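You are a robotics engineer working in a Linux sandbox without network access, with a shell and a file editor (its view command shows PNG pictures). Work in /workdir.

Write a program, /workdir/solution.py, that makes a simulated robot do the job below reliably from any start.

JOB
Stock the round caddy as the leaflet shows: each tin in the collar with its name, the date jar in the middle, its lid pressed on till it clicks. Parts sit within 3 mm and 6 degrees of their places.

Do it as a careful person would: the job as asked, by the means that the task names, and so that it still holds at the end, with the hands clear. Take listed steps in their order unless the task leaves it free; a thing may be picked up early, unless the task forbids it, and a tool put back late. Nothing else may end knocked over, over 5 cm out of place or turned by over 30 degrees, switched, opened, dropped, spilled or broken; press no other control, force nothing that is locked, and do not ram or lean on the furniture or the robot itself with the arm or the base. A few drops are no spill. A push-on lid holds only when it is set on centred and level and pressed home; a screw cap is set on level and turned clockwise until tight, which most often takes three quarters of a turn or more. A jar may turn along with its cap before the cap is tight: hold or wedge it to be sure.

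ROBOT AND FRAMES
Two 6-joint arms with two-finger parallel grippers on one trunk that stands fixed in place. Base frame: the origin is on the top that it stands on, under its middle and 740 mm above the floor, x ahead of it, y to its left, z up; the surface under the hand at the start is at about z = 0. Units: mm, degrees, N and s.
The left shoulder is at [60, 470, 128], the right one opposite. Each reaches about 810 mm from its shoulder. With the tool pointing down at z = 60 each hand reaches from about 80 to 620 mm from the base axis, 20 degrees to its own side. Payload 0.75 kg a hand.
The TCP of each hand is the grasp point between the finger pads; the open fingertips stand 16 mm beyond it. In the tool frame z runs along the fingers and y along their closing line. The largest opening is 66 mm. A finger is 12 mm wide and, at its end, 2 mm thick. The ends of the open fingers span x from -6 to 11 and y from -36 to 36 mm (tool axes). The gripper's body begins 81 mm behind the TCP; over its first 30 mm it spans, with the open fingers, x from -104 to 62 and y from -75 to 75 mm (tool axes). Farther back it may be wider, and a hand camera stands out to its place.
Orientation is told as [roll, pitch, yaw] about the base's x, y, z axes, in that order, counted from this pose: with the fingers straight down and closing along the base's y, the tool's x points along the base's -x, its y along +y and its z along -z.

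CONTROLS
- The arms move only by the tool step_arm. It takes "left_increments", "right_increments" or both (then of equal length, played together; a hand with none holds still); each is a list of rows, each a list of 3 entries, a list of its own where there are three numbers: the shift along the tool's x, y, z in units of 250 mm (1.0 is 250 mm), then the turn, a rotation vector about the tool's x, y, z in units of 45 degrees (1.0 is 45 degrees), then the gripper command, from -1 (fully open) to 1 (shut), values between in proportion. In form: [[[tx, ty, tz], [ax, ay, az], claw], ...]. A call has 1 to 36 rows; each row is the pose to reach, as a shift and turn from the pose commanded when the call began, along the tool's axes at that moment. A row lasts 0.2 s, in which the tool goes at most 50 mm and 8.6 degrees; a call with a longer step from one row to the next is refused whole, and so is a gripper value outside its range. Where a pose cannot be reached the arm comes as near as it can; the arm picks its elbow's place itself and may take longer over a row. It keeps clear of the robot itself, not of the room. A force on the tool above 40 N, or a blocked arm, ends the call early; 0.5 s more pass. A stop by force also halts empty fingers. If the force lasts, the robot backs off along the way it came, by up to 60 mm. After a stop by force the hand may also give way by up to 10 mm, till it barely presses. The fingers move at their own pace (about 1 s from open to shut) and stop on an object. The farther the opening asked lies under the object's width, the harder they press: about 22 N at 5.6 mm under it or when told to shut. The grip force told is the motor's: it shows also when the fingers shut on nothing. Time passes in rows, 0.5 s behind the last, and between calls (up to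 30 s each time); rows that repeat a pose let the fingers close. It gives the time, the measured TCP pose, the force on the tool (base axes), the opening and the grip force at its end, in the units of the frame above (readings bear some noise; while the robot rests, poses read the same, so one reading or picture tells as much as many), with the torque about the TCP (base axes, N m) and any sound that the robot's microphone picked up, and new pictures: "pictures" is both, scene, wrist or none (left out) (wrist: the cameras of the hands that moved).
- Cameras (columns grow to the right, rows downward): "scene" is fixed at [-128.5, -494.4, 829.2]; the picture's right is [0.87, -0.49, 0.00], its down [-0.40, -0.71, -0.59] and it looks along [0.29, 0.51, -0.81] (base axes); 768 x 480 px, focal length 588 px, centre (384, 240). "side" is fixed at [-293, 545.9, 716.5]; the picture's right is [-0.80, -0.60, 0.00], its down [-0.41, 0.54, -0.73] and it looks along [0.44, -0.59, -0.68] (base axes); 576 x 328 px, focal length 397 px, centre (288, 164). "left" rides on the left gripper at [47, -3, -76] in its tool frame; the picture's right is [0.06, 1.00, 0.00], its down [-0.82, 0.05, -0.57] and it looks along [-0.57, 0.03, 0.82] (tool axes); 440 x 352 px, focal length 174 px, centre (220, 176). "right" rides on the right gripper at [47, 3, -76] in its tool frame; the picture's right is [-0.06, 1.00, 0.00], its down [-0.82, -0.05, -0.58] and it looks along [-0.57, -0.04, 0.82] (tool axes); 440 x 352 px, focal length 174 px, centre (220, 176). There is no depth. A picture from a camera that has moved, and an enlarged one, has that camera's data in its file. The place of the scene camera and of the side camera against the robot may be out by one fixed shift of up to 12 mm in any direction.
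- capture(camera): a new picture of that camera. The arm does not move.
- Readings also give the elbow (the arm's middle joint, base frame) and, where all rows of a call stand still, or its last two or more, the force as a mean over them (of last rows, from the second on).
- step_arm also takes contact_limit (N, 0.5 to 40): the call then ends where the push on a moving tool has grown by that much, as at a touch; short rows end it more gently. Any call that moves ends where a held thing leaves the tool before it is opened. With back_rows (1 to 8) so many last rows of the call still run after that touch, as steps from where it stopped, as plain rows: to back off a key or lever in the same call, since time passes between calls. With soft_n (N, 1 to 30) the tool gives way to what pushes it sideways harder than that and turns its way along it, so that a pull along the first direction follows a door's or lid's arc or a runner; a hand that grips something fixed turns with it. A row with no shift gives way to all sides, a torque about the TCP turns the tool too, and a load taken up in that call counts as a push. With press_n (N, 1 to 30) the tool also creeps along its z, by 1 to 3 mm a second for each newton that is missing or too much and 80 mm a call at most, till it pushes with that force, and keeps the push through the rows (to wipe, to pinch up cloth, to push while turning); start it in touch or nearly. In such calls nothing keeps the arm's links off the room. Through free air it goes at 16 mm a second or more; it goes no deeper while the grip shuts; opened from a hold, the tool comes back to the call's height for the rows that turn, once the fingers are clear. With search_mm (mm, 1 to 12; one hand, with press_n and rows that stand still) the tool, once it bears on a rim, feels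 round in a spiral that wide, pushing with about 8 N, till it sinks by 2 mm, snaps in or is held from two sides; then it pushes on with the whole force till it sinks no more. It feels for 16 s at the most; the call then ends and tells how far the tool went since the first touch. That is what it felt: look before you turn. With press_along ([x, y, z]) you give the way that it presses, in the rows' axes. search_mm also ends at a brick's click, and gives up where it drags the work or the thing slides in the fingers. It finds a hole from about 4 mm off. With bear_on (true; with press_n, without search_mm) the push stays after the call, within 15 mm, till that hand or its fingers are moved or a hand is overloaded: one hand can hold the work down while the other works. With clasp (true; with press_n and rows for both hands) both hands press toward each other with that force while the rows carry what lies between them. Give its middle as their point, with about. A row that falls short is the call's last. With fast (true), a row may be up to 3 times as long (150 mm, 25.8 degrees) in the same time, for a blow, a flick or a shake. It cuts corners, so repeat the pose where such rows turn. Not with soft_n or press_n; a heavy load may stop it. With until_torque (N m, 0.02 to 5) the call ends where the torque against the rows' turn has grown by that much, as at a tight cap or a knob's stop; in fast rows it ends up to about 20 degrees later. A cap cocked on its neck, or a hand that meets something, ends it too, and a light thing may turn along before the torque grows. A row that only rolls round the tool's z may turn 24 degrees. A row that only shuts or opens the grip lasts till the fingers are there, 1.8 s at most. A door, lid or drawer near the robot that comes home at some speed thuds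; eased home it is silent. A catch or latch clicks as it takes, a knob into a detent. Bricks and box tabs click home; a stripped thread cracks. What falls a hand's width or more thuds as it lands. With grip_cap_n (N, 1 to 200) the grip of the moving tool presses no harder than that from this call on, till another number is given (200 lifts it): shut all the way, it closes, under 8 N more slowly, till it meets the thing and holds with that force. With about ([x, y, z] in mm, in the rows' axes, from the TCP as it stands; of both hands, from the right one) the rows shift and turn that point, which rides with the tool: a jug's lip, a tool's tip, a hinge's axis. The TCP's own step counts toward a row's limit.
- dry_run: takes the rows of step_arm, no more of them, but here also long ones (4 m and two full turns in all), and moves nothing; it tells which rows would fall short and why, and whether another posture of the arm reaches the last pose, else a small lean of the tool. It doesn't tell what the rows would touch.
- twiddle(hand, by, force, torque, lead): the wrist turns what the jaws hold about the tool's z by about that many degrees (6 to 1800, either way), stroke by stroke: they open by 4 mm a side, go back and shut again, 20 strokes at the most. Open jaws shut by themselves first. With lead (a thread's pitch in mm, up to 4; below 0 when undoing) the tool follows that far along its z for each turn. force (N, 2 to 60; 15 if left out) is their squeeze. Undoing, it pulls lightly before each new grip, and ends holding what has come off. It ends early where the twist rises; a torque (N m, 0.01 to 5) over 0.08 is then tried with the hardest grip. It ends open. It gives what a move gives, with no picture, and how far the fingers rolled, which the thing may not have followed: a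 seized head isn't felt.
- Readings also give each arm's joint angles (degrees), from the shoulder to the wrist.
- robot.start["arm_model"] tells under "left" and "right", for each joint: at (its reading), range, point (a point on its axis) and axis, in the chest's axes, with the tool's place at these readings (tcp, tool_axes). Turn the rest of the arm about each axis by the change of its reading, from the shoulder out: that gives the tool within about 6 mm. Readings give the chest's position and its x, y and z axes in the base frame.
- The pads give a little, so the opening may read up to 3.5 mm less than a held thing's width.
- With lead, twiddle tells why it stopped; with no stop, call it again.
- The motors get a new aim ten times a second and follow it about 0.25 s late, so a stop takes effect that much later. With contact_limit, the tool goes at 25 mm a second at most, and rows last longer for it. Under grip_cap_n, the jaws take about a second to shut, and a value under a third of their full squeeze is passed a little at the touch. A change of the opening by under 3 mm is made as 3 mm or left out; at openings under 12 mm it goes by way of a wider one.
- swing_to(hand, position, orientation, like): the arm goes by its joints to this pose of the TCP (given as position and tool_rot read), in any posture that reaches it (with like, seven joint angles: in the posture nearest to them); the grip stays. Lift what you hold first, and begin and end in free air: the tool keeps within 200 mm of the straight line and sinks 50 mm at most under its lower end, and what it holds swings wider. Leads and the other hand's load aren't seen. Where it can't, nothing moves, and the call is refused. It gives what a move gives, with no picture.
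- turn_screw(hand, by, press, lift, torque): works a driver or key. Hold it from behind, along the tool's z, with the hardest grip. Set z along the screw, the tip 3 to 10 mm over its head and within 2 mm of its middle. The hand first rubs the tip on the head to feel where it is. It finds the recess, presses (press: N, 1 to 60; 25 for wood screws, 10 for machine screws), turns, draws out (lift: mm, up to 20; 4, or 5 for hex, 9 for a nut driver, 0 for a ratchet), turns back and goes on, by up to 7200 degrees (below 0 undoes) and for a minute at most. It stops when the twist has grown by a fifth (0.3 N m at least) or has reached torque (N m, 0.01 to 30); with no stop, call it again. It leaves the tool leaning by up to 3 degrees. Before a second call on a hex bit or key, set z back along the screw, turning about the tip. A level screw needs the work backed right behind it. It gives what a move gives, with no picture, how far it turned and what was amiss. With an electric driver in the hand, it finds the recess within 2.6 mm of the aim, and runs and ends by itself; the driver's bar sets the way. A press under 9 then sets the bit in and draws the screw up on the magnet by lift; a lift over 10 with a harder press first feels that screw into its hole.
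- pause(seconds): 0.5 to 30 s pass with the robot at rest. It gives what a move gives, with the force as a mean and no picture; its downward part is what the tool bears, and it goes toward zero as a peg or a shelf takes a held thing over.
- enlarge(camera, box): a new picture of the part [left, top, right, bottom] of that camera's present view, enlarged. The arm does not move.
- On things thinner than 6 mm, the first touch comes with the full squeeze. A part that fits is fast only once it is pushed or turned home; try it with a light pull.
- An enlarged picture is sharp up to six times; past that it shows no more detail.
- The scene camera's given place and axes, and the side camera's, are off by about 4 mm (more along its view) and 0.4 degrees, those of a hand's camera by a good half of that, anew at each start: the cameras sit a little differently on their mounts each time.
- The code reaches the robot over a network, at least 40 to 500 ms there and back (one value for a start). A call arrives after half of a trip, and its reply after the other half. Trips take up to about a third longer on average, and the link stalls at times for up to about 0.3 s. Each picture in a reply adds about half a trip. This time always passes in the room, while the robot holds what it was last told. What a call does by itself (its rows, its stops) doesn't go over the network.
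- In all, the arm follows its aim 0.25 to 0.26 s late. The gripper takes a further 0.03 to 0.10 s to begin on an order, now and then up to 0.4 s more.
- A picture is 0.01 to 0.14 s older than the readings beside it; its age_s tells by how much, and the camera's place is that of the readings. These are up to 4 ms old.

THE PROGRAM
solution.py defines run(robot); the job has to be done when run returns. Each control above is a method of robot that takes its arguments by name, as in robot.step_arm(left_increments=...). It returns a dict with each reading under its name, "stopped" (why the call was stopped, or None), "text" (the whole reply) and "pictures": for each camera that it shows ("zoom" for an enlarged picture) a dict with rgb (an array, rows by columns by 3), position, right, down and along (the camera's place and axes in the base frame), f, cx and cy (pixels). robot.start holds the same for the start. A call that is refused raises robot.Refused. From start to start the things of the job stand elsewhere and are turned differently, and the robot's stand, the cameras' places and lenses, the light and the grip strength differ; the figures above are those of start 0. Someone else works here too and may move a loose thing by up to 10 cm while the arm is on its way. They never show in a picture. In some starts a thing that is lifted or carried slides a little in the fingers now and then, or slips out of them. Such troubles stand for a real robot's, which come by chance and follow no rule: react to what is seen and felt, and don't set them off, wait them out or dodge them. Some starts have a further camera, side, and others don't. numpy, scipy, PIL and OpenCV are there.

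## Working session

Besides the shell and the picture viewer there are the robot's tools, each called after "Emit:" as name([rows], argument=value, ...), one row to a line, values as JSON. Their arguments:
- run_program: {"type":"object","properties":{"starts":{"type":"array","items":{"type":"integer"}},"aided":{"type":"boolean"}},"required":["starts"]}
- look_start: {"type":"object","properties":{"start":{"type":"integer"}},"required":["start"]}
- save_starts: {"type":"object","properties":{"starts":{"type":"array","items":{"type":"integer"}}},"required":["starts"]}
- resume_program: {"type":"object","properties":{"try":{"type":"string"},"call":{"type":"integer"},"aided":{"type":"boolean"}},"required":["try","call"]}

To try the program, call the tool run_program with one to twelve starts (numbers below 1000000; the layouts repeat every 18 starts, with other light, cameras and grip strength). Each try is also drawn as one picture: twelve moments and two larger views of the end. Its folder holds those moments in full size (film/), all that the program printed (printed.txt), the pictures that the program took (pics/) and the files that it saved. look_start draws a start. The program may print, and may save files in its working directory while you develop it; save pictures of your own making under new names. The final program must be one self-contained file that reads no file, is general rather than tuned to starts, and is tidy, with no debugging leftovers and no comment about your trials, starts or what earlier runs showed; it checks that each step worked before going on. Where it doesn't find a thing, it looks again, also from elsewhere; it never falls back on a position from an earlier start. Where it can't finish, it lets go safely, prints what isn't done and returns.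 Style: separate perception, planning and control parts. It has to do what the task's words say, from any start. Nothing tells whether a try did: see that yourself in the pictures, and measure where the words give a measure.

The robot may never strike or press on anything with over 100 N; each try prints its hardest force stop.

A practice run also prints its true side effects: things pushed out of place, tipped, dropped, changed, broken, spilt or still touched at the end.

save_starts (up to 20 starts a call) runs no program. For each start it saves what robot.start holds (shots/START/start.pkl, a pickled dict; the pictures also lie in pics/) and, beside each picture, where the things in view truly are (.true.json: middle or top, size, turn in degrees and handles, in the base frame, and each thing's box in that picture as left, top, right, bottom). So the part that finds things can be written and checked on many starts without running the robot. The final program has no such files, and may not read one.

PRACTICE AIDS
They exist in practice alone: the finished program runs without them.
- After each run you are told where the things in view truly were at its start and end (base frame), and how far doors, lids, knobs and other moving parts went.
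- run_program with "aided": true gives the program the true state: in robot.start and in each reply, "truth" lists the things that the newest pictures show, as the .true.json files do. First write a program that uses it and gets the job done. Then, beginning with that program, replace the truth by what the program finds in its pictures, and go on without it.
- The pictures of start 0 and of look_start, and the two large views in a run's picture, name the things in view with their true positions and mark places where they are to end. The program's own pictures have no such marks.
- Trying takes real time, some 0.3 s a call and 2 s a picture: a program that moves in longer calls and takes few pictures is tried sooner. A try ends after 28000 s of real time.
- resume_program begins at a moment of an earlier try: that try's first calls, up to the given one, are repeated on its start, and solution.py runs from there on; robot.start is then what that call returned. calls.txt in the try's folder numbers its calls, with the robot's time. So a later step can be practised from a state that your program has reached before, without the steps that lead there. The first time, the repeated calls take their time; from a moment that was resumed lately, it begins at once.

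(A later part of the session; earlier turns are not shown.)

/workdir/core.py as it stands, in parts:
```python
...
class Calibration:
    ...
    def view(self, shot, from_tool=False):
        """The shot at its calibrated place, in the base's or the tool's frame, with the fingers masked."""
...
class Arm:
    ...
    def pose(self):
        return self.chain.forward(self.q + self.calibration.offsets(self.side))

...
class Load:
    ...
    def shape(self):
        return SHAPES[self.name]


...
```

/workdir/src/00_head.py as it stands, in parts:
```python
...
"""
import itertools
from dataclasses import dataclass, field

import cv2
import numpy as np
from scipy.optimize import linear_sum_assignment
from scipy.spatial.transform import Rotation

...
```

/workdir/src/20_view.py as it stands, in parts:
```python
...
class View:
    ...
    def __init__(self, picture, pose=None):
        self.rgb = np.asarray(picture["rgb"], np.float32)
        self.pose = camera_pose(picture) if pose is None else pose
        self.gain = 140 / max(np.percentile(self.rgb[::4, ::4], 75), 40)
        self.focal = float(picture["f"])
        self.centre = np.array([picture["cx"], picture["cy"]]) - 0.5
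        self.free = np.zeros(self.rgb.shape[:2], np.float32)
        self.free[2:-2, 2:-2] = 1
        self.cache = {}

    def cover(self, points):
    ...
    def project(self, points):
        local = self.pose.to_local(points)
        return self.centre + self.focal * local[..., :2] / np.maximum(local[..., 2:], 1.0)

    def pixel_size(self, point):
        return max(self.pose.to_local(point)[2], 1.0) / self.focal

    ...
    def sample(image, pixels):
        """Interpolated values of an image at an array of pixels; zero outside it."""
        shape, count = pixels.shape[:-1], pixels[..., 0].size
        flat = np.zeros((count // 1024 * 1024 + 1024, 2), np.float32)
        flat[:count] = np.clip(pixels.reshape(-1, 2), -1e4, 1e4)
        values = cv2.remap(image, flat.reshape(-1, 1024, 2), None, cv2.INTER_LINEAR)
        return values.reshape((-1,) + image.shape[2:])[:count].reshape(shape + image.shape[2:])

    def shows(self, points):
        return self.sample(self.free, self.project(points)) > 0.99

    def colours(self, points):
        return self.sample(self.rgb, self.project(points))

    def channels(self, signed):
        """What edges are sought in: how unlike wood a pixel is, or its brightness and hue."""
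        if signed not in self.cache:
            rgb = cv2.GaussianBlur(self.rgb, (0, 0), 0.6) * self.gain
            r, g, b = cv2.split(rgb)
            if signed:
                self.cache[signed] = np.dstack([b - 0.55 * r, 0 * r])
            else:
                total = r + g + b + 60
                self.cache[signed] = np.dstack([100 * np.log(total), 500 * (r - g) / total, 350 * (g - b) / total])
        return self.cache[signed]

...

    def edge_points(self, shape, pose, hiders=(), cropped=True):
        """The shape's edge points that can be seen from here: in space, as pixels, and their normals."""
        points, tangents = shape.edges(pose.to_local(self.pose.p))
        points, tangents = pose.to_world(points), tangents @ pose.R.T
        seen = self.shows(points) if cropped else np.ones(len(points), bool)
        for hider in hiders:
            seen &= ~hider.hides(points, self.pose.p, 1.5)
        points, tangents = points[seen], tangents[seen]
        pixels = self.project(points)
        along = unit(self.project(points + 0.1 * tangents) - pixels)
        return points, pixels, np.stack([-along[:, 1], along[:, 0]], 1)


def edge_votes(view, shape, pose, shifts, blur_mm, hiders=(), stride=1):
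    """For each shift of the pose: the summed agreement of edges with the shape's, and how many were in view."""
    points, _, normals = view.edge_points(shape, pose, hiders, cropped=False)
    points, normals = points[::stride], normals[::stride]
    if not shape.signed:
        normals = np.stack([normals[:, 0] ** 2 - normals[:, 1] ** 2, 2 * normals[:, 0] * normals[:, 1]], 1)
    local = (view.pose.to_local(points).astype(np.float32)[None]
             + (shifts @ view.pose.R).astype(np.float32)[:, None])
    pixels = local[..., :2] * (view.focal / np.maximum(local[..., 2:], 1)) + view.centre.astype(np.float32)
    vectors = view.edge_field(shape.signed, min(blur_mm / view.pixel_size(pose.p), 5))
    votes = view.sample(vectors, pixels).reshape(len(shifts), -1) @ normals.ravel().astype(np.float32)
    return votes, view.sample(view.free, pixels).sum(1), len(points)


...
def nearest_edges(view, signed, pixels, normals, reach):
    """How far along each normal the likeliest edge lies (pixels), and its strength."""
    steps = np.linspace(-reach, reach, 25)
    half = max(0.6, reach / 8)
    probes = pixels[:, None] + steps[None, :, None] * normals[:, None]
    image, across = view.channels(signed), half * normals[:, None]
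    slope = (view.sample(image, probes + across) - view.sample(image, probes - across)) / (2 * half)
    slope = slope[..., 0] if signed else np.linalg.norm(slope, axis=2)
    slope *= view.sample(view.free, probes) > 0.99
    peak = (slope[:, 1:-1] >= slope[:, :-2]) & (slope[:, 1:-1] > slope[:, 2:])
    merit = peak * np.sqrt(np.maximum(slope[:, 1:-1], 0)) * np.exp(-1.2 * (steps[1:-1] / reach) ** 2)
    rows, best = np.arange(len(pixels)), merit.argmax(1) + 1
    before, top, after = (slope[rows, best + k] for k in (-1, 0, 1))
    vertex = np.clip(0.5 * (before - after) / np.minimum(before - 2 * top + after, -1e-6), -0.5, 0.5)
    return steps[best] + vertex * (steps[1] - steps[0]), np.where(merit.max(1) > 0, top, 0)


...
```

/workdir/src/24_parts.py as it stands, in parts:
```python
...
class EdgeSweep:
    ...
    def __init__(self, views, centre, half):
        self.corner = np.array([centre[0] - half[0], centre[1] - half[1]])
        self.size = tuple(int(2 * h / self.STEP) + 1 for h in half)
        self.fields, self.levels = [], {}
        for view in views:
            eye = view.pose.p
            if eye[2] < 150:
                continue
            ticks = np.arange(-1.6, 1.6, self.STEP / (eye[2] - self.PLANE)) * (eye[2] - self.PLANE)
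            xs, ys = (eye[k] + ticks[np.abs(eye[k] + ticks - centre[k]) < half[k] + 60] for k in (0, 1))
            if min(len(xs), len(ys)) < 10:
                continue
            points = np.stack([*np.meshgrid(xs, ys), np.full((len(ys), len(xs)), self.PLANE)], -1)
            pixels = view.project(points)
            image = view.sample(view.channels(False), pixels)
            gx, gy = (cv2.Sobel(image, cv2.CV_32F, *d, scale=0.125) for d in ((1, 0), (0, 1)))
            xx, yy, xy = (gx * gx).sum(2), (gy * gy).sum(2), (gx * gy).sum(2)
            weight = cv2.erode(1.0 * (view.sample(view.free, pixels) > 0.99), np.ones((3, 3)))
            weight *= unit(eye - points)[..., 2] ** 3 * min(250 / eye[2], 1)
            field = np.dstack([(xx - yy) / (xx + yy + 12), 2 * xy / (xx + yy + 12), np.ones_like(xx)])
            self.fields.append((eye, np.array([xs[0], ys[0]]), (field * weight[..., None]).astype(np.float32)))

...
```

```bash
cd /workdir; cat src/40_arm.py; cat src/50_job.py
```

```text
# ======================================================================================
# Control: moving a soft arm
# ======================================================================================

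class Lag:
    """Learns by how much each joint stays off its command: a sag, and friction against its motion."""
    SCATTER = np.array([0.05, 0.12, 0.15, 0.12, 0.1, 0.12]) * DEG

    def __init__(self):
        # For each joint: sag, sag per gravity lever, friction, friction per gravity lever.
        self.terms = np.array([[0, 0, 0.16, 0], [0, 1.2, 0.5, 0.8], [0, 0, 0.4, 0],
                               [0, 0, 0.08, 0], [0, 0, 0.2, 0], [0, 0, 0.14, 0]]) * DEG
        doubt = np.array([[0.1, 0, 0.04, 0], [0.5, 0.6, 0.3, 0.3], [0.3, 0.3, 0.12, 0.05],
                          [0.15, 0, 0.05, 0], [0.2, 0.2, 0.06, 0.03], [0.15, 0, 0.05, 0]]) * DEG
        self.covariance = np.array([np.diag(row ** 2) for row in doubt])

    @staticmethod
    def factors(levers, ways):
        return np.stack([np.ones(6), levers, -ways, -ways * np.abs(levers)], 1)

    def expected(self, levers, ways):
        return (self.terms * self.factors(levers, ways)).sum(1)

    def learn(self, levers, ways, lag, joints, travel):
        drift = 0.3 + 1.0 * min(travel, 1.0)
        for j in np.nonzero(joints)[0]:
            row, covariance = self.factors(levers, ways)[j], self.covariance[j]
            covariance += np.diag([1, 0, 0.1, 0]) ** 2 * (drift * self.SCATTER[j]) ** 2
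            gain = covariance @ row / (row @ covariance @ row + self.SCATTER[j] ** 2)
            self.terms[j] += gain * (lag[j] - row @ self.terms[j])
            covariance -= np.outer(gain, row @ covariance)


class Arm:
    """Drives one arm to true poses: joint offsets, sag and friction are made up for in the commands."""
    ROW_MM, ROW_TURN, MAX_ROWS = 46.0, 8.0 * DEG, 36

    def __init__(self, robot, side, chain, calibration):
        self.robot, self.side, self.chain, self.calibration = robot, side, chain, calibration
        self.lag = Lag()
        self.claw = -1.0
        self.sounds = []
        self.take_in(robot.start)
        self.command = told_pose(robot.start, side)

    def take_in(self, reply):
        self.reply = reply
        self.q = self.chain.inverse(told_pose(reply, self.side))
        self.opening = float(reply[self.side + "_gripper_width"])
        if reply.get("heard"):
            self.sounds.append(str(reply["heard"]))

    @property
    def pose(self):
        return self.chain.forward(self.q + self.calibration.offsets(self.side))

    def joints_for(self, pose):
        return self.chain.inverse(pose) - self.calibration.offsets(self.side)

    def aim(self, q, ways):
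        """The command under which the joints come to q when they move these ways (0: at rest)."""
        return q - self.lag.expected(self.chain.levers(q), ways)

    def swing_to(self, pose):
        """Goes to a pose by the robot's own absolute move, which also makes the command known again."""
        command = self.chain.forward(self.aim(self.joints_for(pose), np.zeros(6)))
        angles = Rotation.from_matrix(command.R @ TOOL_DOWN).as_euler("xyz", degrees=True)
        self.command = command
        self.call(self.robot.swing_to, hand=self.side, position=command.p.tolist(), orientation=angles.tolist())

    def play(self, commands, **options):
        """Plays commanded poses, one row each."""
        for first in range(0, len(commands), self.MAX_ROWS):
            batch = commands[first:first + self.MAX_ROWS]
            steps = [self.command.inverse() @ pose for pose in batch]
            rows = [[(s.p / 250).tolist(), (vec_of(s.R) / (45 * DEG)).tolist(), self.claw] for s in steps]
            self.command = batch[-1]
            self.call(self.robot.step_arm, **{self.side + "_increments": rows}, **options)

    def call(self, control, **arguments):
        """Calls on the robot; a call that is refused, stopped or falls short is a trouble."""
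        try:
            self.take_in(control(**arguments))
            fault = self.reply["stopped"] or "out of reach" * ("out of reach" in self.reply["text"])
        except self.robot.Refused as refusal:
            fault = f"refused: {refusal}"
        if fault:
            self.command = told_pose(self.reply, self.side)
            raise Trouble(f"the {self.side} arm did not finish its move ({fault})")

    def send(self, aims):
        """Plays joint commands, one row each unless they lie too far apart."""
        commands = [self.command]
        for aim in aims:
            last = commands[-1]
            step = self.chain.forward(aim).minus(last)
            count = int(max(norm(step[:3]) / self.ROW_TURN, norm(step[3:]) / self.ROW_MM)) + 1
            commands += [last.turned(rot_vec(step[:3] * k / count)).shifted(step[3:] * k / count)
                         for k in range(1, count + 1)]
        self.play(commands[1:])

    def follow(self, path, free=True):
        """Moves through true poses, a row each, and comes to rest with no friction bearing on the joints."""
        joints = [self.q] + [self.joints_for(pose) for pose in path]
        moving = np.abs(np.array(joints) - self.q).max(0) > 0.03 * DEG
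        ways, turned_at, aims = np.zeros(6), self.q.copy(), []
        for before, q in zip(joints, joints[1:]):
            ahead = moving * np.where(np.abs(q - before) > 1e-5, np.sign(q - before), ways)
            turned_at = np.where(ahead != ways, before, turned_at)
            ways = ahead
            if not aims:
                aims.append(self.aim(before, 0.9 * ways))
            aims.append(self.aim(q, ways))
        goal, driven = joints[-1], aims[-1]
        self.send(aims + [driven] * 3 + [self.aim(goal, 0 * ways)])
        if free:
            moved = (ways != 0) & (ways * (self.q - turned_at) > 0.08 * DEG)
            self.lag.learn(self.chain.levers(self.q), ways, self.q - driven, moved, np.abs(goal - joints[0]).max())

    def move_straight(self, goal, step_mm=8.0, free=True):
        start = self.pose
        step = goal.minus(start)
        count = int(max(norm(step[3:]) / step_mm, norm(step[:3]) / (min(0.5 * step_mm, 6) * DEG))) + 1
        self.follow([start.turned(rot_vec(step[:3] * k / count)).shifted(step[3:] * k / count)
                     for k in range(1, count + 1)], free)

    def reach(self, goal, step_mm=8.0, within_mm=1.2):
        """Moves straight through free air, and again till the readings show the goal."""
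        for _ in range(4):
            miss = goal.minus(self.pose)
            if norm(miss * [40, 40, 10, 1, 1, 0.5]) < within_mm:
                break
            self.move_straight(goal, step_mm)

    def press(self, most_n=31.0, step_mm=3.0):
        """Pushes straight down, harder step by step, till something snaps home; then eases off."""
        start, level = self.command, self.pose
        command = start
        while not self.heard_snap and self.reply[self.side + "_force"][2] < most_n and norm(command.p - start.p) < 70:
            command = command.shifted(-step_mm * UP).turned(rot_vec(0.7 * level.minus(self.pose)[:3]))
            self.play([command] * 2)
        self.send([self.chain.inverse(start)] * 3)

    @property
    def heard_snap(self):
        return any(word in sound for sound in self.sounds for word in ("snap", "click"))

    def set_opening(self, opening):
        claw = float(np.clip(1 - 2 * opening / FULL_OPENING, -1, 1))
        if claw != self.claw:
            self.claw = claw
            self.play([self.command] * 3)

    def shoot(self):
        """A picture from the hand's camera, with the readings that go with it."""
        self.play([self.command], pictures="wrist")
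        return Shot(self.side, self.q, self.opening, self.reply["pictures"][self.side])

# ======================================================================================
# Control: the job
# ======================================================================================

SIDES = {"left": -1, "right": 1}  # the way each arm's bearing counts toward the middle
PARKED = (-15, 230, 215)
# Inward bearing (degrees), radius and height of the hand for looking the table over.
SURVEY = [(62, 420, 215), (40, 440, 215), (15, 400, 215), (12, 290, 215), (45, 300, 215),
          (76, 290, 215), (78, 175, 215), (38, 175, 215), (-4, 175, 215)]
TRIES = 10


@dataclass
class Load:
    """A part in the fingers."""
    name: str
    move: Move
    hold: Pose  # the part in the tool's frame

    @property
    def shape(self):
        return SHAPES[self.name]


class Job:
    def __init__(self, robot):
        self.robot, start = robot, robot.start
        chains = {side: Chain(start, side) for side in SIDES}
        mounts = {side: told_pose(start, side).inverse() @ camera_pose(start["pictures"][side]) for side in SIDES}
        self.calibration = Calibration(chains, mounts)
        self.arms = {side: Arm(robot, side, chains[side], self.calibration) for side in SIDES}
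        self.room = Room(chains, self.calibration)
        self.planner = Planner(chains, self.room)
        self.arm = None   # the arm at work; the other one is parked
        self.load = None

    # ---- getting about ----

    def station(self, bearing, radius, height, lean_x=0, lean_y=0, spin=0):
        values = [SIDES[self.arm.side] * bearing * DEG, radius, height, lean_x * DEG, lean_y * DEG, spin * DEG]
        return within_reach(self.arm.chain, from_arm_frame(self.arm.chain, values))

    def bearing_of(self, point):
        """Inward bearing (degrees) and radius of a point, from the working arm's shoulder."""
        bearing, radius = arm_frame(self.arm.chain, Pose(TOOL_DOWN, point))[:2]
        return SIDES[self.arm.side] * bearing / DEG, radius

    def travel(self, goal):
        arm, body = self.arm, hand_points(self.arm.opening)
        if self.load:
            body = np.vstack([body, self.load.hold.to_world(self.load.shape.skin)])
        arm.follow(plan_route(arm.chain, self.room.solids(), arm.pose, goal, body))

    def use(self, side):
        """Turns to the arm of this side, once the other one is out of its way."""
        if self.arm and self.arm.side != side:
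            self.park()
        self.arm = self.arms[side]
        return self.arm

    def park(self):
        self.travel(self.station(*PARKED))

    def look_from(self, stations):
        shots = []
        for values in stations:
            self.travel(self.station(*values))
            shots.append(self.arm.shoot())
        return shots

    # ---- getting to know the table ----

    def fixed_views(self):
        names = [name for name in ("scene", "side") if name in self.robot.start["pictures"]]
        yield from (View(self.robot.start["pictures"][name]) for name in names)
        yield from (View(self.robot.capture(camera=name)["pictures"][name]) for name in names)

    def locate_caddy(self):
        for view in self.fixed_views():
            fit = find_caddy(view)
            if fit:
                return self.calibration.reset_caddy(fit.pose)
        raise Trouble("the caddy is nowhere to be seen")

    def learn_from(self, shot, doubt_mm):
        view, caddy = self.calibration.view(shot), self.room.caddy
        if self.calibration.looks[shot.side]:
            fit = track_caddy(view, caddy, (), doubt_mm, 0, (-3, 0, 3))
        else:
            fit = track_caddy(view, caddy, (), 40, 5, np.arange(-9, 10, 3))
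        if fit:
            self.calibration.learn(shot.side, shot.q, view.pose, fit)

    def calibrate(self):
        """Looks at the caddy from several postures, which tells where the hand truly is."""
        (bearing, away), way, shots = self.bearing_of(self.room.caddy.p), SIDES[self.arm.side], []
        for values in ((bearing, min(away - 70, 500), 190), (bearing - 6 * way, min(away - 30, 515), 170, 0, 0, -50),
                       (bearing + 6 * way, min(away - 30, 515), 170, 0, 0, 50), (bearing, min(away - 90, 560), 165, 0, -20),
                       (bearing, min(away - 10, 470), 180, 12, 12)):
            shots += self.look_from([values])
            self.learn_from(shots[-1], 16)
        if self.calibration.looks[self.arm.side] < 3:
            raise Trouble(f"the {self.arm.side} hand's camera does not make out the caddy")
        return shots

    def survey(self):
        return self.look_from([values + (0, 8) for values in SURVEY])

    def get_bearings(self):
        for self.arm in self.arms.values():
            self.arm.swing_to(self.arm.pose.shifted(10 * UP))
            self.park()
        self.locate_caddy()
        shots = []
        for side in SIDES:
            self.use(side)
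            shots += self.calibrate()
            shots += self.survey()
            self.calibration.learn_fingers(shots[-len(SURVEY):])
        views = [self.calibration.view(shot) for shot in shots]
        turns = [round(wrap(pose.yaw - self.room.caddy.yaw) / (45 * DEG)) % 8
                 for pose in (face_red_dot(view, self.room.caddy) for view in views) if pose]
        if not turns:
            raise Trouble("the caddy's red dot is nowhere to be seen")
        self.calibration.turn_caddy(np.bincount(turns).argmax() * 45 * DEG)
        self.room.leaflet = find_leaflet(views, self.room.caddy)
        self.note_parts(views, WORK_CENTRE, (360, 600))
        self.planner.bare_spots = bare_table(views, self.room.fixed)

    def note_parts(self, views, centre, half):
        """Takes down where the views show loose parts; gives their names."""
        loose = [name for name in LEAFLET_ORDER if name not in self.room.seated]
        taken = [Cylinder(self.room.caddy, PLATE_RADIUS, 0, 130)] + self.room.fixed
        found = find_parts(views, centre, half, loose, taken, self.room.parts)
        self.room.parts.update(found)
        return set(found)

    def stations_round(self, place):
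        bearing, radius = self.bearing_of(place)
        aside = 85 / max(radius, 200) / DEG
        return [(np.clip(bearing + turn, -25, 95), np.clip(radius + out, 175, 500), 205, 0, 8)
                for turn, out in ((0, 20), (-aside, -50), (0, -130), (aside, -50))]

    def search(self, name, place):
        """Looks for a part round a place, and then over the whole table."""
        self.room.parts.pop(name, None)
        self.use(self.planner.nearest_side(place))
        views = [self.calibration.view(shot) for shot in self.look_from(self.stations_round(place))]
        if name in self.note_parts(views, place, (200, 200)):
            return
        for side in sorted(SIDES, key=lambda side: side != self.arm.side):
            self.use(side)
            views += [self.calibration.view(shot) for shot in self.survey()]
            if name in self.note_parts(views, WORK_CENTRE, (360, 600)):
                return
        raise Trouble(f"the {name} is nowhere to be seen")

    # ---- picking up ----

    def approach(self, name):
        """Brings the open hand before the part, as often as the part turns out to be elsewhere."""
        for _ in range(4):
            move, expected = self.planner.plan_move(name), self.room.parts[name]
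            arm = self.use(move.side)
            arm.set_opening(open_for(SHAPES[name]))
            self.travel(within_reach(arm.chain, backed(spun(expected, move.spin) @ move.grasp, LOOK_BACK)))
            if name not in self.note_parts([self.calibration.view(arm.shoot())], expected.p, (170, 170)):
                raise Trouble(f"the {name} is not where it was")
            seen = self.room.parts[name]
            if norm(seen.p - expected.p) < 10 and angle_between(seen.axis, expected.axis) < 8 * DEG:
                return move
        raise Trouble(f"the {name} is seen in ever new places")

    def close_in(self, name, move):
        """Centres the open fingers just before the part; gives the pose for the grasp."""
        arm, shape = self.arm, SHAPES[name]
        for _ in range(3):
            arm.reach(backed(spun(self.room.parts[name], move.spin) @ move.grasp, NEAR_BACK), within_mm=1.6)
            found = sight([self.calibration.view(arm.shoot())], shape, [self.room.parts[name]], 5)
            if found is None:
                raise Trouble(f"the {name} is not before the fingers")
            self.room.parts[name] = stood_up(shape, found.pose)
            grasp = spun(self.room.parts[name], move.spin) @ move.grasp
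            if norm(arm.pose.to_local(grasp.p)[:2] * [0.5, 1]) < 1.5:
                break
        return grasp

    def pick_up(self, name):
        move = self.approach(name)
        arm, grasp = self.arm, self.close_in(name, move)
        self.planner.shunned.append(grasp)
        arm.move_straight(grasp, 5, free=False)
        if norm(arm.pose.p - grasp.p) > 7:
            raise Trouble(f"the fingers do not get round the {name}")
        arm.set_opening(0)
        if abs(arm.opening + 1.5 - SHAPES[name].grip_width) > 4:
            raise Trouble(f"the fingers did not shut on the {name}")
        self.planner.shunned.pop()
        self.load = Load(name, move, arm.pose.inverse() @ self.room.parts.pop(name))
        arm.move_straight(within_reach(arm.chain, arm.pose.shifted(18 * UP)), 5)

    # ---- putting down ----

    def check_hold(self, shot):
        load = self.load
        found = find_in_hand(self.calibration.view(shot, from_tool=True), load.shape, load.hold)
        if found.agreement < 0.3 or shot.opening < load.shape.grip_width - 12:
            raise Trouble(f"the {load.name} does not sit between the fingers")
        load.hold = found.pose

    def check_caddy(self, shot, hiders):
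        """The caddy's pose as this shot shows it."""
        view = self.calibration.view(shot)
        hiders = hiders + self.room.part_solids(self.room.seated)
        start = scan([view], CADDY, [self.room.caddy], level_grid(6, 1.0), 1.0, hiders)[0][1]
        fit = refine([view], CADDY, start, spread(0.4, 0.6, 3, 1.5), (2.5, 2, 1.5, 1.2, 1), hiders)
        if fit.support < 0.45 or fit.count < 30:
            raise Trouble("the caddy is not where it was")
        self.calibration.loosen_caddy(0.7, 0.2 * DEG)
        self.calibration.learn(shot.side, shot.q, view.pose, fit)
        return self.calibration.camera(shot.side, shot.q) @ view.pose.inverse() @ fit.pose

    def line_up(self, height):
        """Brings the held part upright and centred to this height over its seat; gives the seat."""
        arm, load = self.arm, self.load
        for _ in range(7):
            shot = arm.shoot()
            self.check_hold(shot)
            seat = self.room.seat(load.name, self.check_caddy(shot, load.shape.solids(arm.pose @ load.hold)))
            part = arm.pose @ load.hold
            miss = part.p - seat.p - height * UP
            if norm(miss[:2]) < 0.8 and abs(miss[2]) < 2.5 and angle_between(part.axis, UP) < 1.2 * DEG:
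                break
            arm.reach(tool_for(arm.pose, load.hold, seat.p + height * UP), 4, 0.6)
        return seat

    def carry_to(self, target, height):
        arm, load = self.arm, self.load
        cost, spin = self.planner.best_put(arm.chain, self.room.solids(), load.shape, target, load.hold.inverse())
        if cost >= IMPOSSIBLE:
            raise Trouble(f"there is no way to put the {load.name} down")
        self.travel(spun(target.shifted(height * UP), spin) @ load.hold.inverse())

    def lower_onto(self, target):
        """Lowers the held part till it stands; gives how far it stays over the target."""
        arm, hold = self.arm, self.load.hold
        arm.move_straight(tool_for(arm.pose, hold, target.p - 2 * UP), 3, free=False)
        return (arm.pose @ hold).p[2] - target.p[2]

    def let_go(self, target):
        arm, load = self.arm, self.load
        arm.set_opening(loosened(load.shape))
        self.load, self.room.parts[load.name] = None, target
        arm.move_straight(within_reach(arm.chain, arm.pose.shifted(42 * UP)), 7)

    def set_aside(self, spot):
        self.carry_to(spot, 16)
        self.check_hold(self.arm.shoot())
        self.arm.reach(tool_for(self.arm.pose, self.load.hold, spot.p + 8 * UP), 4)
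        self.lower_onto(spot)
        self.let_go(spot)

    def seat_load(self):
        arm, name, shape = self.arm, self.load.name, self.load.shape
        depth = LID_SHAPE.drums[0].high if name == LID else COLLAR_TOP - PLATE_TOP
        self.carry_to(self.room.seat(name), depth + 16)
        seat = self.line_up(depth + 6)
        arm.sounds.clear()
        if self.lower_onto(seat) > 6:
            raise Trouble(f"the {name} does not go down into its place")
        if name == LID:
            arm.press()
            if not arm.heard_snap:
                raise Trouble("the lid does not click")
        self.let_go(seat)
        self.check_seat(name)

    def check_seat(self, name):
        shot, shape = self.arm.shoot(), SHAPES[name]
        seat = self.room.seat(name, self.check_caddy(shot, shape.solids(self.room.seat(name))))
        found = sight([self.calibration.view(shot)], shape, [seat], 4, self.room.part_solids(self.room.seated))
        self.report(name, found, seat)
        self.room.seated.add(name)
        del self.room.parts[name]

    def report(self, name, found, seat):
        print("   SEAT", name, found and ("%.2f" % found.agreement, found.pose.p - seat.p, "%.1f" % tilt(found.pose)))

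    # ---- the whole job ----

    def recover(self, name):
        """Gets the hand clear after a trouble, and finds out how things stand."""
        arm = self.arm
        place = self.room.parts[name].p if name in self.room.parts else arm.pose.p
        if self.load and abs(arm.opening + 1.5 - self.load.shape.grip_width) > 6:
            self.load = None
        if not self.load and arm.opening > 10:
            arm.set_opening(max(arm.opening + 6, FULL_OPENING * (1 - arm.claw) / 2))
        arm.move_straight(within_reach(arm.chain, arm.pose.shifted(20 * UP) if self.load else backed(arm.pose, 40)), free=False)
        arm.swing_to(within_reach(arm.chain, arm.pose.shifted(8 * UP)))
        if not self.load:
            arm.set_opening(FULL_OPENING)
            self.search(name, place * [1, 1, 0])

    def stock(self, name):
        upset = name not in self.room.parts
        for _ in range(TRIES):
            try:
                if upset:
                    self.recover(name)
                upset = False
                if not self.load:
                    self.pick_up(name)
                self.check_hold(self.arm.shoot())
                if self.load.move.final:
                    return self.seat_load()
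                self.set_aside(self.load.move.target)
            except Trouble as trouble:
                print(f"Looking again: {trouble}.")
                upset = True
        raise Trouble(f"the {name} could not be put in its place")
```

```bash
cd /workdir; cat dev_log.py dev_a.py dev_b.py summ.sh show.py
```

```text
# ---------------- dev only ----------------
import pickle,sys,time,traceback
np.set_printoptions(precision=1,suppress=True,linewidth=200)
SHOTS=[];EVENTS=[]
def tilt(p):return angle_between(p.axis,UP)/DEG
def _wrap(obj,name,after):
    f=getattr(obj,name) if not isinstance(obj,dict) else obj[name]
    def g(*a,**k):
        r=f(*a,**k);after(r,*a,**k);return r
    if isinstance(obj,dict):obj[name]=g
    else:setattr(obj,name,g)
def _shot(r,arm):
    SHOTS.append(dict(side=r.side,q=r.q,opening=r.opening,picture=r.picture,cal=arm.calibration.state.copy(),truth=arm.reply.get('truth'),clock=arm.reply['clock']))
    x=TRUE.get(str(HELD[0])+' tin') or TRUE.get(HELD[0])
    print('      shot',len(SHOTS)-1,arm.side,'t=%.0f'%arm.reply['clock'],arm.pose.p,'open %.1f'%arm.opening,'true',x and (x['centre'],x['yaw'],x['tilt']))
_wrap(Arm,'shoot',_shot)
def _ev(kind,name,pose):EVENTS.append((kind,len(SHOTS)-1,name,pose.R,pose.p))
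def _hand(r,view,shape,hold):
    print('        in hand %.2f'%r.agreement,r.pose.p,np.arcsin(r.pose.axis[:2])/DEG);_ev('hand',shape.height,r.pose)
_wrap(globals(),'find_in_hand',_hand)
def _plan(r,pl,name):
    room=pl.room
    if r:print('  plan',name,r.side,'%.1f'%r.cost,'tilt %.0f'%(np.arcsin(r.grasp.axis[0])/DEG),'final' if r.final else r.target.p,'from',room.parts[name].p,'%.0f'%tilt(room.parts[name]))
_wrap(Planner,'plan_move',_plan)
def _parts(r,*a):
    print('        parts',' '.join('%s %s %.0f'%(n,p.p,tilt(p)) for n,p in r.items()))
    for n,p in r.items():_ev('part',SHAPES[n].height,p)
_wrap(globals(),'find_parts',_parts)
def _learn(r,cal,side,q,camera,fit):
    e=fit.pose.minus(cal.caddy());print('        caddy %.2f n=%d'%(fit.support,fit.count),e[3:],e[:3]/DEG,'at',cal.caddy().p[:2],'%.1f'%(cal.caddy().yaw/DEG));_ev('caddy',0,camera.inverse()@fit.pose)
_wrap(Calibration,'learn',_learn)
TRUE={};HELD=[None]
def _take(r,arm,reply):
    t=reply.get('truth');t=t['things'] if isinstance(t,dict) else t
    for x in t or []:
        o=TRUE.get(x['name']);TRUE[x['name']]=x
        if o and x['name'].replace(' tin','')!=HELD[0] and (norm(np.subtract(o['centre'],x['centre']))>3.5 or abs(o['tilt']-x['tilt'])>4):print('      MOVED',x['name'],o['centre'],o['yaw'],o['tilt'],'->',x['centre'],x['yaw'],x['tilt'])
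_wrap(Arm,'take_in',_take)
def _straight(r,arm,goal,step_mm=8,free=True):
    e=arm.pose.minus(goal);print('          straight',goal.p,'err',e[3:],e[:3]/DEG,'F',arm.reply[arm.side+'_force'])
_wrap(Arm,'move_straight',_straight)
def logged(main):
    def run(robot):
        out=sys.stdout;sys.stdout=open('log.txt','w',buffering=1);t0=time.process_time()
        robot=Counted(robot)
        try: main(robot)
        except Exception: traceback.print_exc(file=sys.stdout);print(traceback.format_exc()[-300:],file=out)
        print('cpu',time.process_time()-t0)
        pickle.dump(dict(start=robot.start,shots=SHOTS,events=EVENTS,trace=TRACE),open('shots.pkl','wb'))
    return run
def _fing(r,cal,shots):print('   fingers',shots[0].side,'%.2f'%r.support,r.pose.p,vec_of(r.pose.R)/DEG)
_wrap(Calibration,'learn_fingers',_fing)
class Counted:
    def __init__(s,robot,n=0):s.__dict__.update(_r=robot,n=n)
    def __getattr__(s,k):
        v=getattr(s._r,k)
        if not callable(v) or k=='Refused':return v
        def f(*a,**kw):
            s.n+=1;r=v(*a,**kw)
            extra=[l for l in r.get('text','').split('\n') if l and not l.startswith(('left_','right_','chest','clock','truth','left joints','right joints'))]
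            if extra and k!='dry_run':print('      TEXT',s.n,[e[:200] for e in extra])
            return r
        return f
def _plain(o):
    if isinstance(o,Pose):return ('Pose',o.R,o.p)
    if isinstance(o,dict):return {k:_plain(v) for k,v in o.items()}
    return o
def _rich(o):
    if isinstance(o,tuple) and len(o)==3 and isinstance(o[0],str):return Pose(o[1],o[2])
    if isinstance(o,dict):return {k:_rich(v) for k,v in o.items()}
    return o
def snapshot(job,tag):
    c=job.calibration;r=job.room
    d=dict(start0=getattr(job,'start0',job.robot.start),cal=(c.state,c.covariance,c.looks),parts=r.parts,seated=r.seated,leaf=r.leaflet and r.leaflet.pose,spots=job.planner.bare_spots,busy=job.arm.side,load=job.load and dict(name=job.load.name,hold=job.load.hold,move=dict(vars(job.load.move))),
      arms={s:dict(terms=a.lag.terms,cov=a.lag.covariance,claw=a.claw,command=a.command,q=a.q,opening=a.opening) for s,a in job.arms.items()})
    pickle.dump(_plain(d),open(f'snap{job.robot.n}.pkl','wb'));print('== call',job.robot.n,tag)
def restore(robot,folder,n):
    d=_rich(pickle.load(open(f'/workdir/runs/{folder}/snap{n}.pkl','rb')));robot.n=n;now=robot.start
    robot.__dict__['start']=d['start0'];job=Job(robot);c=job.calibration;r=job.room
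    c.state,c.covariance,c.looks=d['cal'];r.parts=d['parts'];r.seated=d['seated'];r.leaflet=d['leaf'] and Leaflet(d['leaf']);job.planner.bare_spots=d['spots'];job.arm=job.arms[d['busy']]
    if d.get('load'):job.load=Load(d['load']['name'],Move(**d['load']['move']),d['load']['hold'])
    for s,a in job.arms.items():
        e=d['arms'][s];a.lag.terms=e['terms'];a.lag.covariance=e['cov'];a.claw=e['claw'];a.command=e['command'];a.q=e['q'];a.opening=e['opening']
    return job
_stock=Job.stock
def _stock2(job,name):HELD[0]=name;snapshot(job,name);return _stock(job,name)
Job.stock=_stock2
TRACE=[]
def _trace(r,arm,commands,**k):
    TRACE.append(dict(side=arm.side,cmd=arm.chain.inverse(arm.command),q=arm.q,F=np.array(arm.reply[arm.side+'_force']),T=np.array(arm.reply[arm.side+'_ft_torque']),n=len(commands)))
_wrap(Arm,'play',_trace)

_recover=Job.recover
def _recover2(job,name):snapshot(job,'recover');return _recover(job,name)
Job.recover=_recover2
def _lower(r,job,t):print('   lowered',(job.arm.pose@job.load.hold).p-t.p)
_wrap(Job,'lower_onto',_lower)
_press=Arm.press
def _press2(arm,*a):
    n=len(TRACE);_press(arm,*a);print('   PRESS',arm.sounds,[t['F'].round().tolist() for t in TRACE[n:]])
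Arm.press=_press2
def main(robot):
    job=Job(robot);job.get_bearings()
    for n in LEAFLET_ORDER: job.stock(n)
    job.park();snapshot(job,'end')
run=logged(main)
def main(robot):
    job=restore(robot,'018_start25',82);arm=job.use('right');out=[]
    for name,p,elev in ((LID,job.room.parts[LID].p,22),(LID,job.room.parts[LID].p,50),(JAR,job.room.seat(JAR).p+25*UP,20),(JAR,job.room.seat(JAR).p+25*UP,55)):
        b,r=job.bearing_of(p);opts=[]
        for db in (-15,-8,0,8,15):
          for dr in (-170,-140,-110,-80,-50):
            for z in (40,60,80,100,120):
              for ly in (-50,-35,-20,0):
                for sp in(-40,0,40):
                  t=job.station(b+db,r+dr,z,0,ly,sp);cam=t@job.calibration.mount('right');l=cam.to_local(p+20*UP)
                  if l[2]<60 or abs(l[0]/l[2])>.5 or not -.7<l[1]/l[2]<-.1 or posture_cost(arm.chain,t,t)>100:continue
                  d=cam.p-p-20*UP;opts.append((abs(np.arcsin(d[2]/norm(d))/DEG-elev)+norm(d)/15,t))
        opts.sort(key=lambda o:o[0]);t=next(t for c,t in opts if clearances(job.room.solids(),[t],hand_points(66),10)[0]>20)
        arm.set_opening(66);job.travel(t);sh=arm.shoot();v=job.calibration.view(sh);c=v.project(p+20*UP);h=48/v.pixel_size(p)
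        box=[int(max(c[0]-h,0)),int(max(c[1]-h,0)),int(min(c[0]+h,440)),int(min(c[1]+h,352))]
        z=robot.enlarge(camera='right',box=box)['pictures']['zoom'];print(box,z['rgb'].shape,z['f'],z['cx'],z['cy'],z['along'],sh.picture['along'])
        out.append((name,z,v.pose.R,v.pose.p,sh.picture,p))
    pickle.dump(out,open('zoom.pkl','wb'))
run=logged(main)
#!/bin/bash
for d in runs/$1*; do echo "#### $d"; grep -E "Looking again|MOVED|TEXT|Error|Trouble:|^cpu" $d/log.txt | grep -v "heard: snap'\]$" | cut -c1-${2:-170} | uniq -c | head -${3:-14}; done
# usage: show.py run shot...   draws recorded fits on shots
from sv import *
import glob
def load_run(r):
    f=(glob.glob(f'runs/{r}*/shots.pkl'))[0];d=pickle.load(open(f,'rb'));st=d['start']
    if 'arm_model' not in st or 'left' not in st['pictures']: st=d['start0']
    chains={k:Chain(st,k) for k in('left','right')}
    mounts={k:told_pose(st,k).inverse()@camera_pose(st['pictures'][k]) for k in chains}
    return d,Calibration(chains,mounts)
def shot_of(d,cal,k):
    s=d['shots'][k];cal.state=s['cal'];return Shot(s['side'],s['q'],s['opening'],s['picture'])
BYH={46:TIN_SHAPE,66:JAR_SHAPE,35:LID_SHAPE}
def overlay(d,cal,k,scale=1.0):
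    sh=shot_of(d,cal,k);v=cal.view(sh);vt=cal.view(sh,True)
    im=cv2.resize(v.rgb,None,fx=scale,fy=scale,interpolation=cv2.INTER_CUBIC).clip(0,255).astype(np.uint8)
    for kind,j,name,R,p in d['events']:
        if j!=k:continue
        P=Pose(R,p)
        px={'part':lambda:v.edge_points(BYH[name],P),'hand':lambda:vt.edge_points(BYH[name],P),'caddy':lambda:v.edge_points(CADDY,v.pose@P)}[kind]()[1]
        for q in (px+.5)*scale-.5:cv2.circle(im,(int(round(q[0])),int(round(q[1]))),0 if scale<1.5 else 1,{'part':(0,255,255),'hand':(0,255,0),'caddy':(255,0,255)}[kind],-1)
    cv2.putText(im,str(k),(4,im.shape[0]-6),0,.6,(255,255,0),1)
    return im
if __name__=='__main__':
    d,cal=load_run(sys.argv[1]);ks=[]
    for a in sys.argv[2:]: ks+=list(range(int(a.split(':')[0]),int(a.split(':')[1])+1)) if ':' in a else [int(a)]
    sc=1.0 if len(ks)>4 else 1.5
    sheet([overlay(d,cal,k,sc)[:int(290*sc)] if False else overlay(d,cal,k,sc) for k in ks],min(len(ks),4 if sc==1 else 2),'v/a.png')
```

```bash
cd /workdir; cp -r src src_v1; cp dev_log.py dev_log_v1.py
python3 - <<'E'
import re
def sub(f,a,b,n=1):
    s=open(f).read();assert s.count(a)>=1,(f,a);open(f,'w').write(s.replace(a,b) if n==0 else s.replace(a,b,n))
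sub('src/00_head.py','import itertools\nfrom dataclasses import dataclass, field\n','import itertools\nfrom dataclasses import dataclass\nfrom functools import lru_cache\n')
sub('src/00_head.py','from scipy.optimize import linear_sum_assignment\n','from scipy import ndimage, sparse\nfrom scipy.optimize import linear_sum_assignment\nfrom scipy.sparse.csgraph import dijkstra\n')
f='src/20_view.py'
sub(f,'np.asarray(picture["rgb"], np.float32)','np.ascontiguousarray(picture["rgb"], np.uint8)')
sub(f,'''np.zeros(self.rgb.shape[:2], np.float32)
        self.free[2:-2, 2:-2] = 1
        self.cache = {}
''','''np.zeros(self.rgb.shape[:2], np.uint8)
        self.free[3:-3, 3:-3] = 1
''')
sub(f,'self.project(points)) > 0.99','self.project(points)) > 0')
sub(f,'return self.sample(self.rgb, self.project(points))','return self.sample(self.rgb, self.project(points)).astype(np.float32)')
s=open(f).read()
a=s.index('    def channels(self, signed):');b=s.index('    def edge_points(')
s=s[:a]+'''    @lru_cache(maxsize=8)
    def channels(self, signed):
        """What edges are sought in: how unlike wood a pixel is, or its brightness and hue."""
        r, g, b = cv2.split(cv2.GaussianBlur(self.rgb.astype(np.float32), (0, 0), 0.6) * np.float32(self.gain))
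        if signed:
            return np.dstack([b - 0.55 * r, 0 * r])
        total = r + g + b + 60
        return np.dstack([100 * np.log(total), 500 * (r - g) / total, 350 * (g - b) / total])

    @lru_cache(maxsize=20)
    def edge_field(self, signed, blur):
        """Edge directions as a vector field of at most unit length; unsigned ones at twice their angle."""
        image = self.channels(signed)
        if signed or blur > 1:
            image = cv2.GaussianBlur(image, (0, 0), blur / 2)
        gx, gy = (cv2.Sobel(image, cv2.CV_32F, *d, scale=0.125) for d in ((1, 0), (0, 1)))
        xx, yy, xy = (gx * gx).sum(2), (gy * gy).sum(2), (gx * gy).sum(2)
        if signed:
            vectors = np.dstack([gx[..., 0], gy[..., 0]]) / np.sqrt(xx + yy + 9)[..., None]
        else:
            vectors = np.dstack([xx - yy, 2 * xy]) / (xx + yy + 6)[..., None]
        return cv2.GaussianBlur(vectors * self.free[..., None], (0, 0), blur * 0.7)

'''+s[b:]
open(f,'w').write(s)
sub(f,'min(blur_mm / view.pixel_size(pose.p), 5))','float(np.clip(round(2 * blur_mm / view.pixel_size(pose.p)) / 2, 0.5, 5)))')
sub(f,'view.sample(view.free, probes) > 0.99','view.sample(view.free, probes)')
sub('src/24_parts.py','cv2.erode(1.0 * (view.sample(view.free, pixels) > 0.99), np.ones((3, 3)))','cv2.erode(1.0 * view.sample(view.free, pixels), np.ones((3, 3)))')
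E
./build.sh; cat sv.py t_find.py t_hand2.py | cut -c1-260; ls runs | tail -20; ls *.pkl; du -sh runs
```

```text
import pickle,sys,numpy as np,cv2
from core import *
from PIL import Image
np.set_printoptions(precision=2,suppress=True,linewidth=200)
SURVEYS={3:'runs/005_start3',**{s:f'runs/008_start{s}' for s in (18,19,20,22,23,24,28,30,32,33)}}
def load_survey(s):
    d=pickle.load(open(SURVEYS[s]+'/survey.pkl','rb'));st=d['start']
    chains={k:Chain(st,k) for k in('left','right')}
    mounts={k:told_pose(st,k).inverse()@camera_pose(st['pictures'][k]) for k in chains}
    cal=Calibration(chains,mounts);cal.state,cal.covariance=d['cal']
    views=[]
    for v in d['views']:
        view=View(v['pic'],cal.camera(v['side'],v['q']))
        tool=chains[v['side']].forward(v['q']+cal.offsets(v['side']))
        for sd in(-1,1):view.cover(tool.to_world(finger_points(sd,v['opening'])))
        view.side=v['side'];view.tool=tool;view.truth=v['truth'];views.append(view)
    return d,cal,views
def sheet(ims,cols,out):
    h=max(i.shape[0] for i in ims);w=max(i.shape[1] for i in ims)
    M=np.zeros((h*((len(ims)+cols-1)//cols),w*cols,3),np.uint8)
    for k,i in enumerate(ims):M[k//cols*h:k//cols*h+i.shape[0],k%cols*w:k%cols*w+i.shape[1]]=np.clip(i,0,255)
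    Image.fromarray(M).save(out)
if __name__=='__main__':
    d,cal,views=load_survey(int(sys.argv[1]))
    sheet([v.rgb for v in views[5:11]+views[16:22]],4,'v/a.png')
    print(d['start']['truth'])
from t_fit import *
import core
for s in (list(map(int,sys.argv[1:])) or SURVEYS):
    d,cal,views=load_survey(s);T=truths(d);t0=time.time()
    plate=[Cylinder(cal.caddy(),138,0,100)]
    P=find_parts(views,(280,0),(330,560),LEAFLET_ORDER,plate,{});t1=time.time()
    L=find_leaflet(views,cal.caddy())
    o=[]
    for n in LEAFLET_ORDER:
        if n not in P:o.append(n+':MISSING');continue
        f=sight(views,SHAPES[n],[P[n]],3);mm=sorted((f.mismatch(k),k) for k in SHAPES)
        e=SHAPES[n].middle(P[n])-T[n]['centre']
        o.append('%s:%d,%d,%d %.1f/%.1f'%(n[-4:],norm(e[:2]),e[2],angle_between(P[n].axis,UP)/DEG-T[n]['tilt'],f.mismatch(n),min(m for m,k in mm if k!=n)))
    print(s,' '.join(o),'leaf',L.pose.p[:2]-T['leaflet']['centre'][:2],round(t1-t0,1),round(time.time()-t1,1))
from t_hand import *
out=collections.defaultdict(list);angs=np.arange(-12,13,3)
for r,k,name,sp,v,hold in cases('018'):
    re=(2,1.5,1.2,1,.8);sc=[]
    for a in angs:
        h=hold.turned(rot_y(a*DEG),about=hold.to_world(sp.height*UP))
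        st=scan([v],sp,[h],level_grid(8,1.0)[:,[0,2,1]],1.0)[0][1]
        f=refine([v],sp,st,np.array([.1*DEG,.1*DEG,.1*DEG,3,1,3]),re).pose;sc.append(agreement([v],sp,f))
    out[name if 'date' in name else 'tin'].append(np.array(sc)-sc[4])
for n,o in out.items():o=np.array(o);print(n,o.mean(0).round(3).tolist(),'\n best',np.bincount(o.argmax(1),minlength=9),'max gain',np.sort(o.max(1))[-4:].round(3).tolist())
014_start18
014_start21
014_start30
015_start18
016_start18
017_start21
018_start18
018_start19
018_start20
018_start21
018_start22
018_start23
018_start24
018_start25
018_start26
018_start27
018_start28
018_start29
019_start25
020_start25
ba.pkl
cols.pkl
parts.pkl
1.9G	runs
```

```bash
cd /workdir; /usr/bin/time -v python3 t_find.py 3 18 20 24 2>&1 | grep -E "leaf|Maximum res|Error|line"; cat t_hand.py | cut -c1-240; df -h /workdir | tail -1
```

```text
bash: line 104: /usr/bin/time: No such file or directory
from show import *
import os,collections
BYH[33]=LID_SHAPE
def things(t):return t['things'] if isinstance(t,dict) else t
def cases(pre):
  for r in sorted(glob.glob('runs/'+pre+'*')):
    if not os.path.exists(r+'/shots.pkl'):continue
    d,cal=load_run(r[5:]);cnt=collections.Counter()
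    for kind,k,h,R,p in d['events']:
        if kind!='hand':continue
        sh=shot_of(d,cal,k);tool=cal.chains[sh.side].forward(sh.q+cal.offsets(sh.side));part=tool@Pose(R,p);mid=part.to_world(h/2*UP)
        T=min((t for t in things(d['shots'][k]['truth']) if t['size'][0]<60 and abs(t['size'][2]-h)<3),key=lambda t:norm(t['centre']-mid),default=None)
        if T is None or T['tilt']>0:continue
        cnt[T['name']]+=1
        if cnt[T['name']]>3:continue
        sp=BYH[h];up=part.turned(swing(part.axis,UP),about=tool.p)
        yield r[5:],k,T['name'],sp,cal.view(sh,True),tool.inverse()@up
if __name__=='__main__':
  out=collections.defaultdict(list)
  for r,k,name,sp,v,hold in cases('018'):
    st=scan([v],sp,[hold],level_grid(10,1.0)[:,[0,2,1]],1.0)[0][1];re=(2,1.5,1.2,1,.8)
    a=refine([v],sp,st,np.array([.1*DEG,.1*DEG,.1*DEG,3,1,3]),re).pose
    b=refine([v],sp,a,np.array([1*DEG,5*DEG,.1*DEG,4,1,4]),re).pose
    out[name if 'date' in name else 'tin'].append([agreement([v],sp,a),*(a.p-hold.p),b.minus(a)[1]/DEG,agreement([v],sp,b)])
    if abs(b.minus(a)[1]/DEG)>3.5 or norm(a.p-hold.p)>4:print(r,k,name,np.array(out[name if 'date' in name else 'tin'][-1]))
  for n,o in out.items():o=np.array(o);print(n,len(o),o.mean(0),o.std(0),o[:,0].min())
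/dev/vda        252G  3.3G   78G   5% /
```

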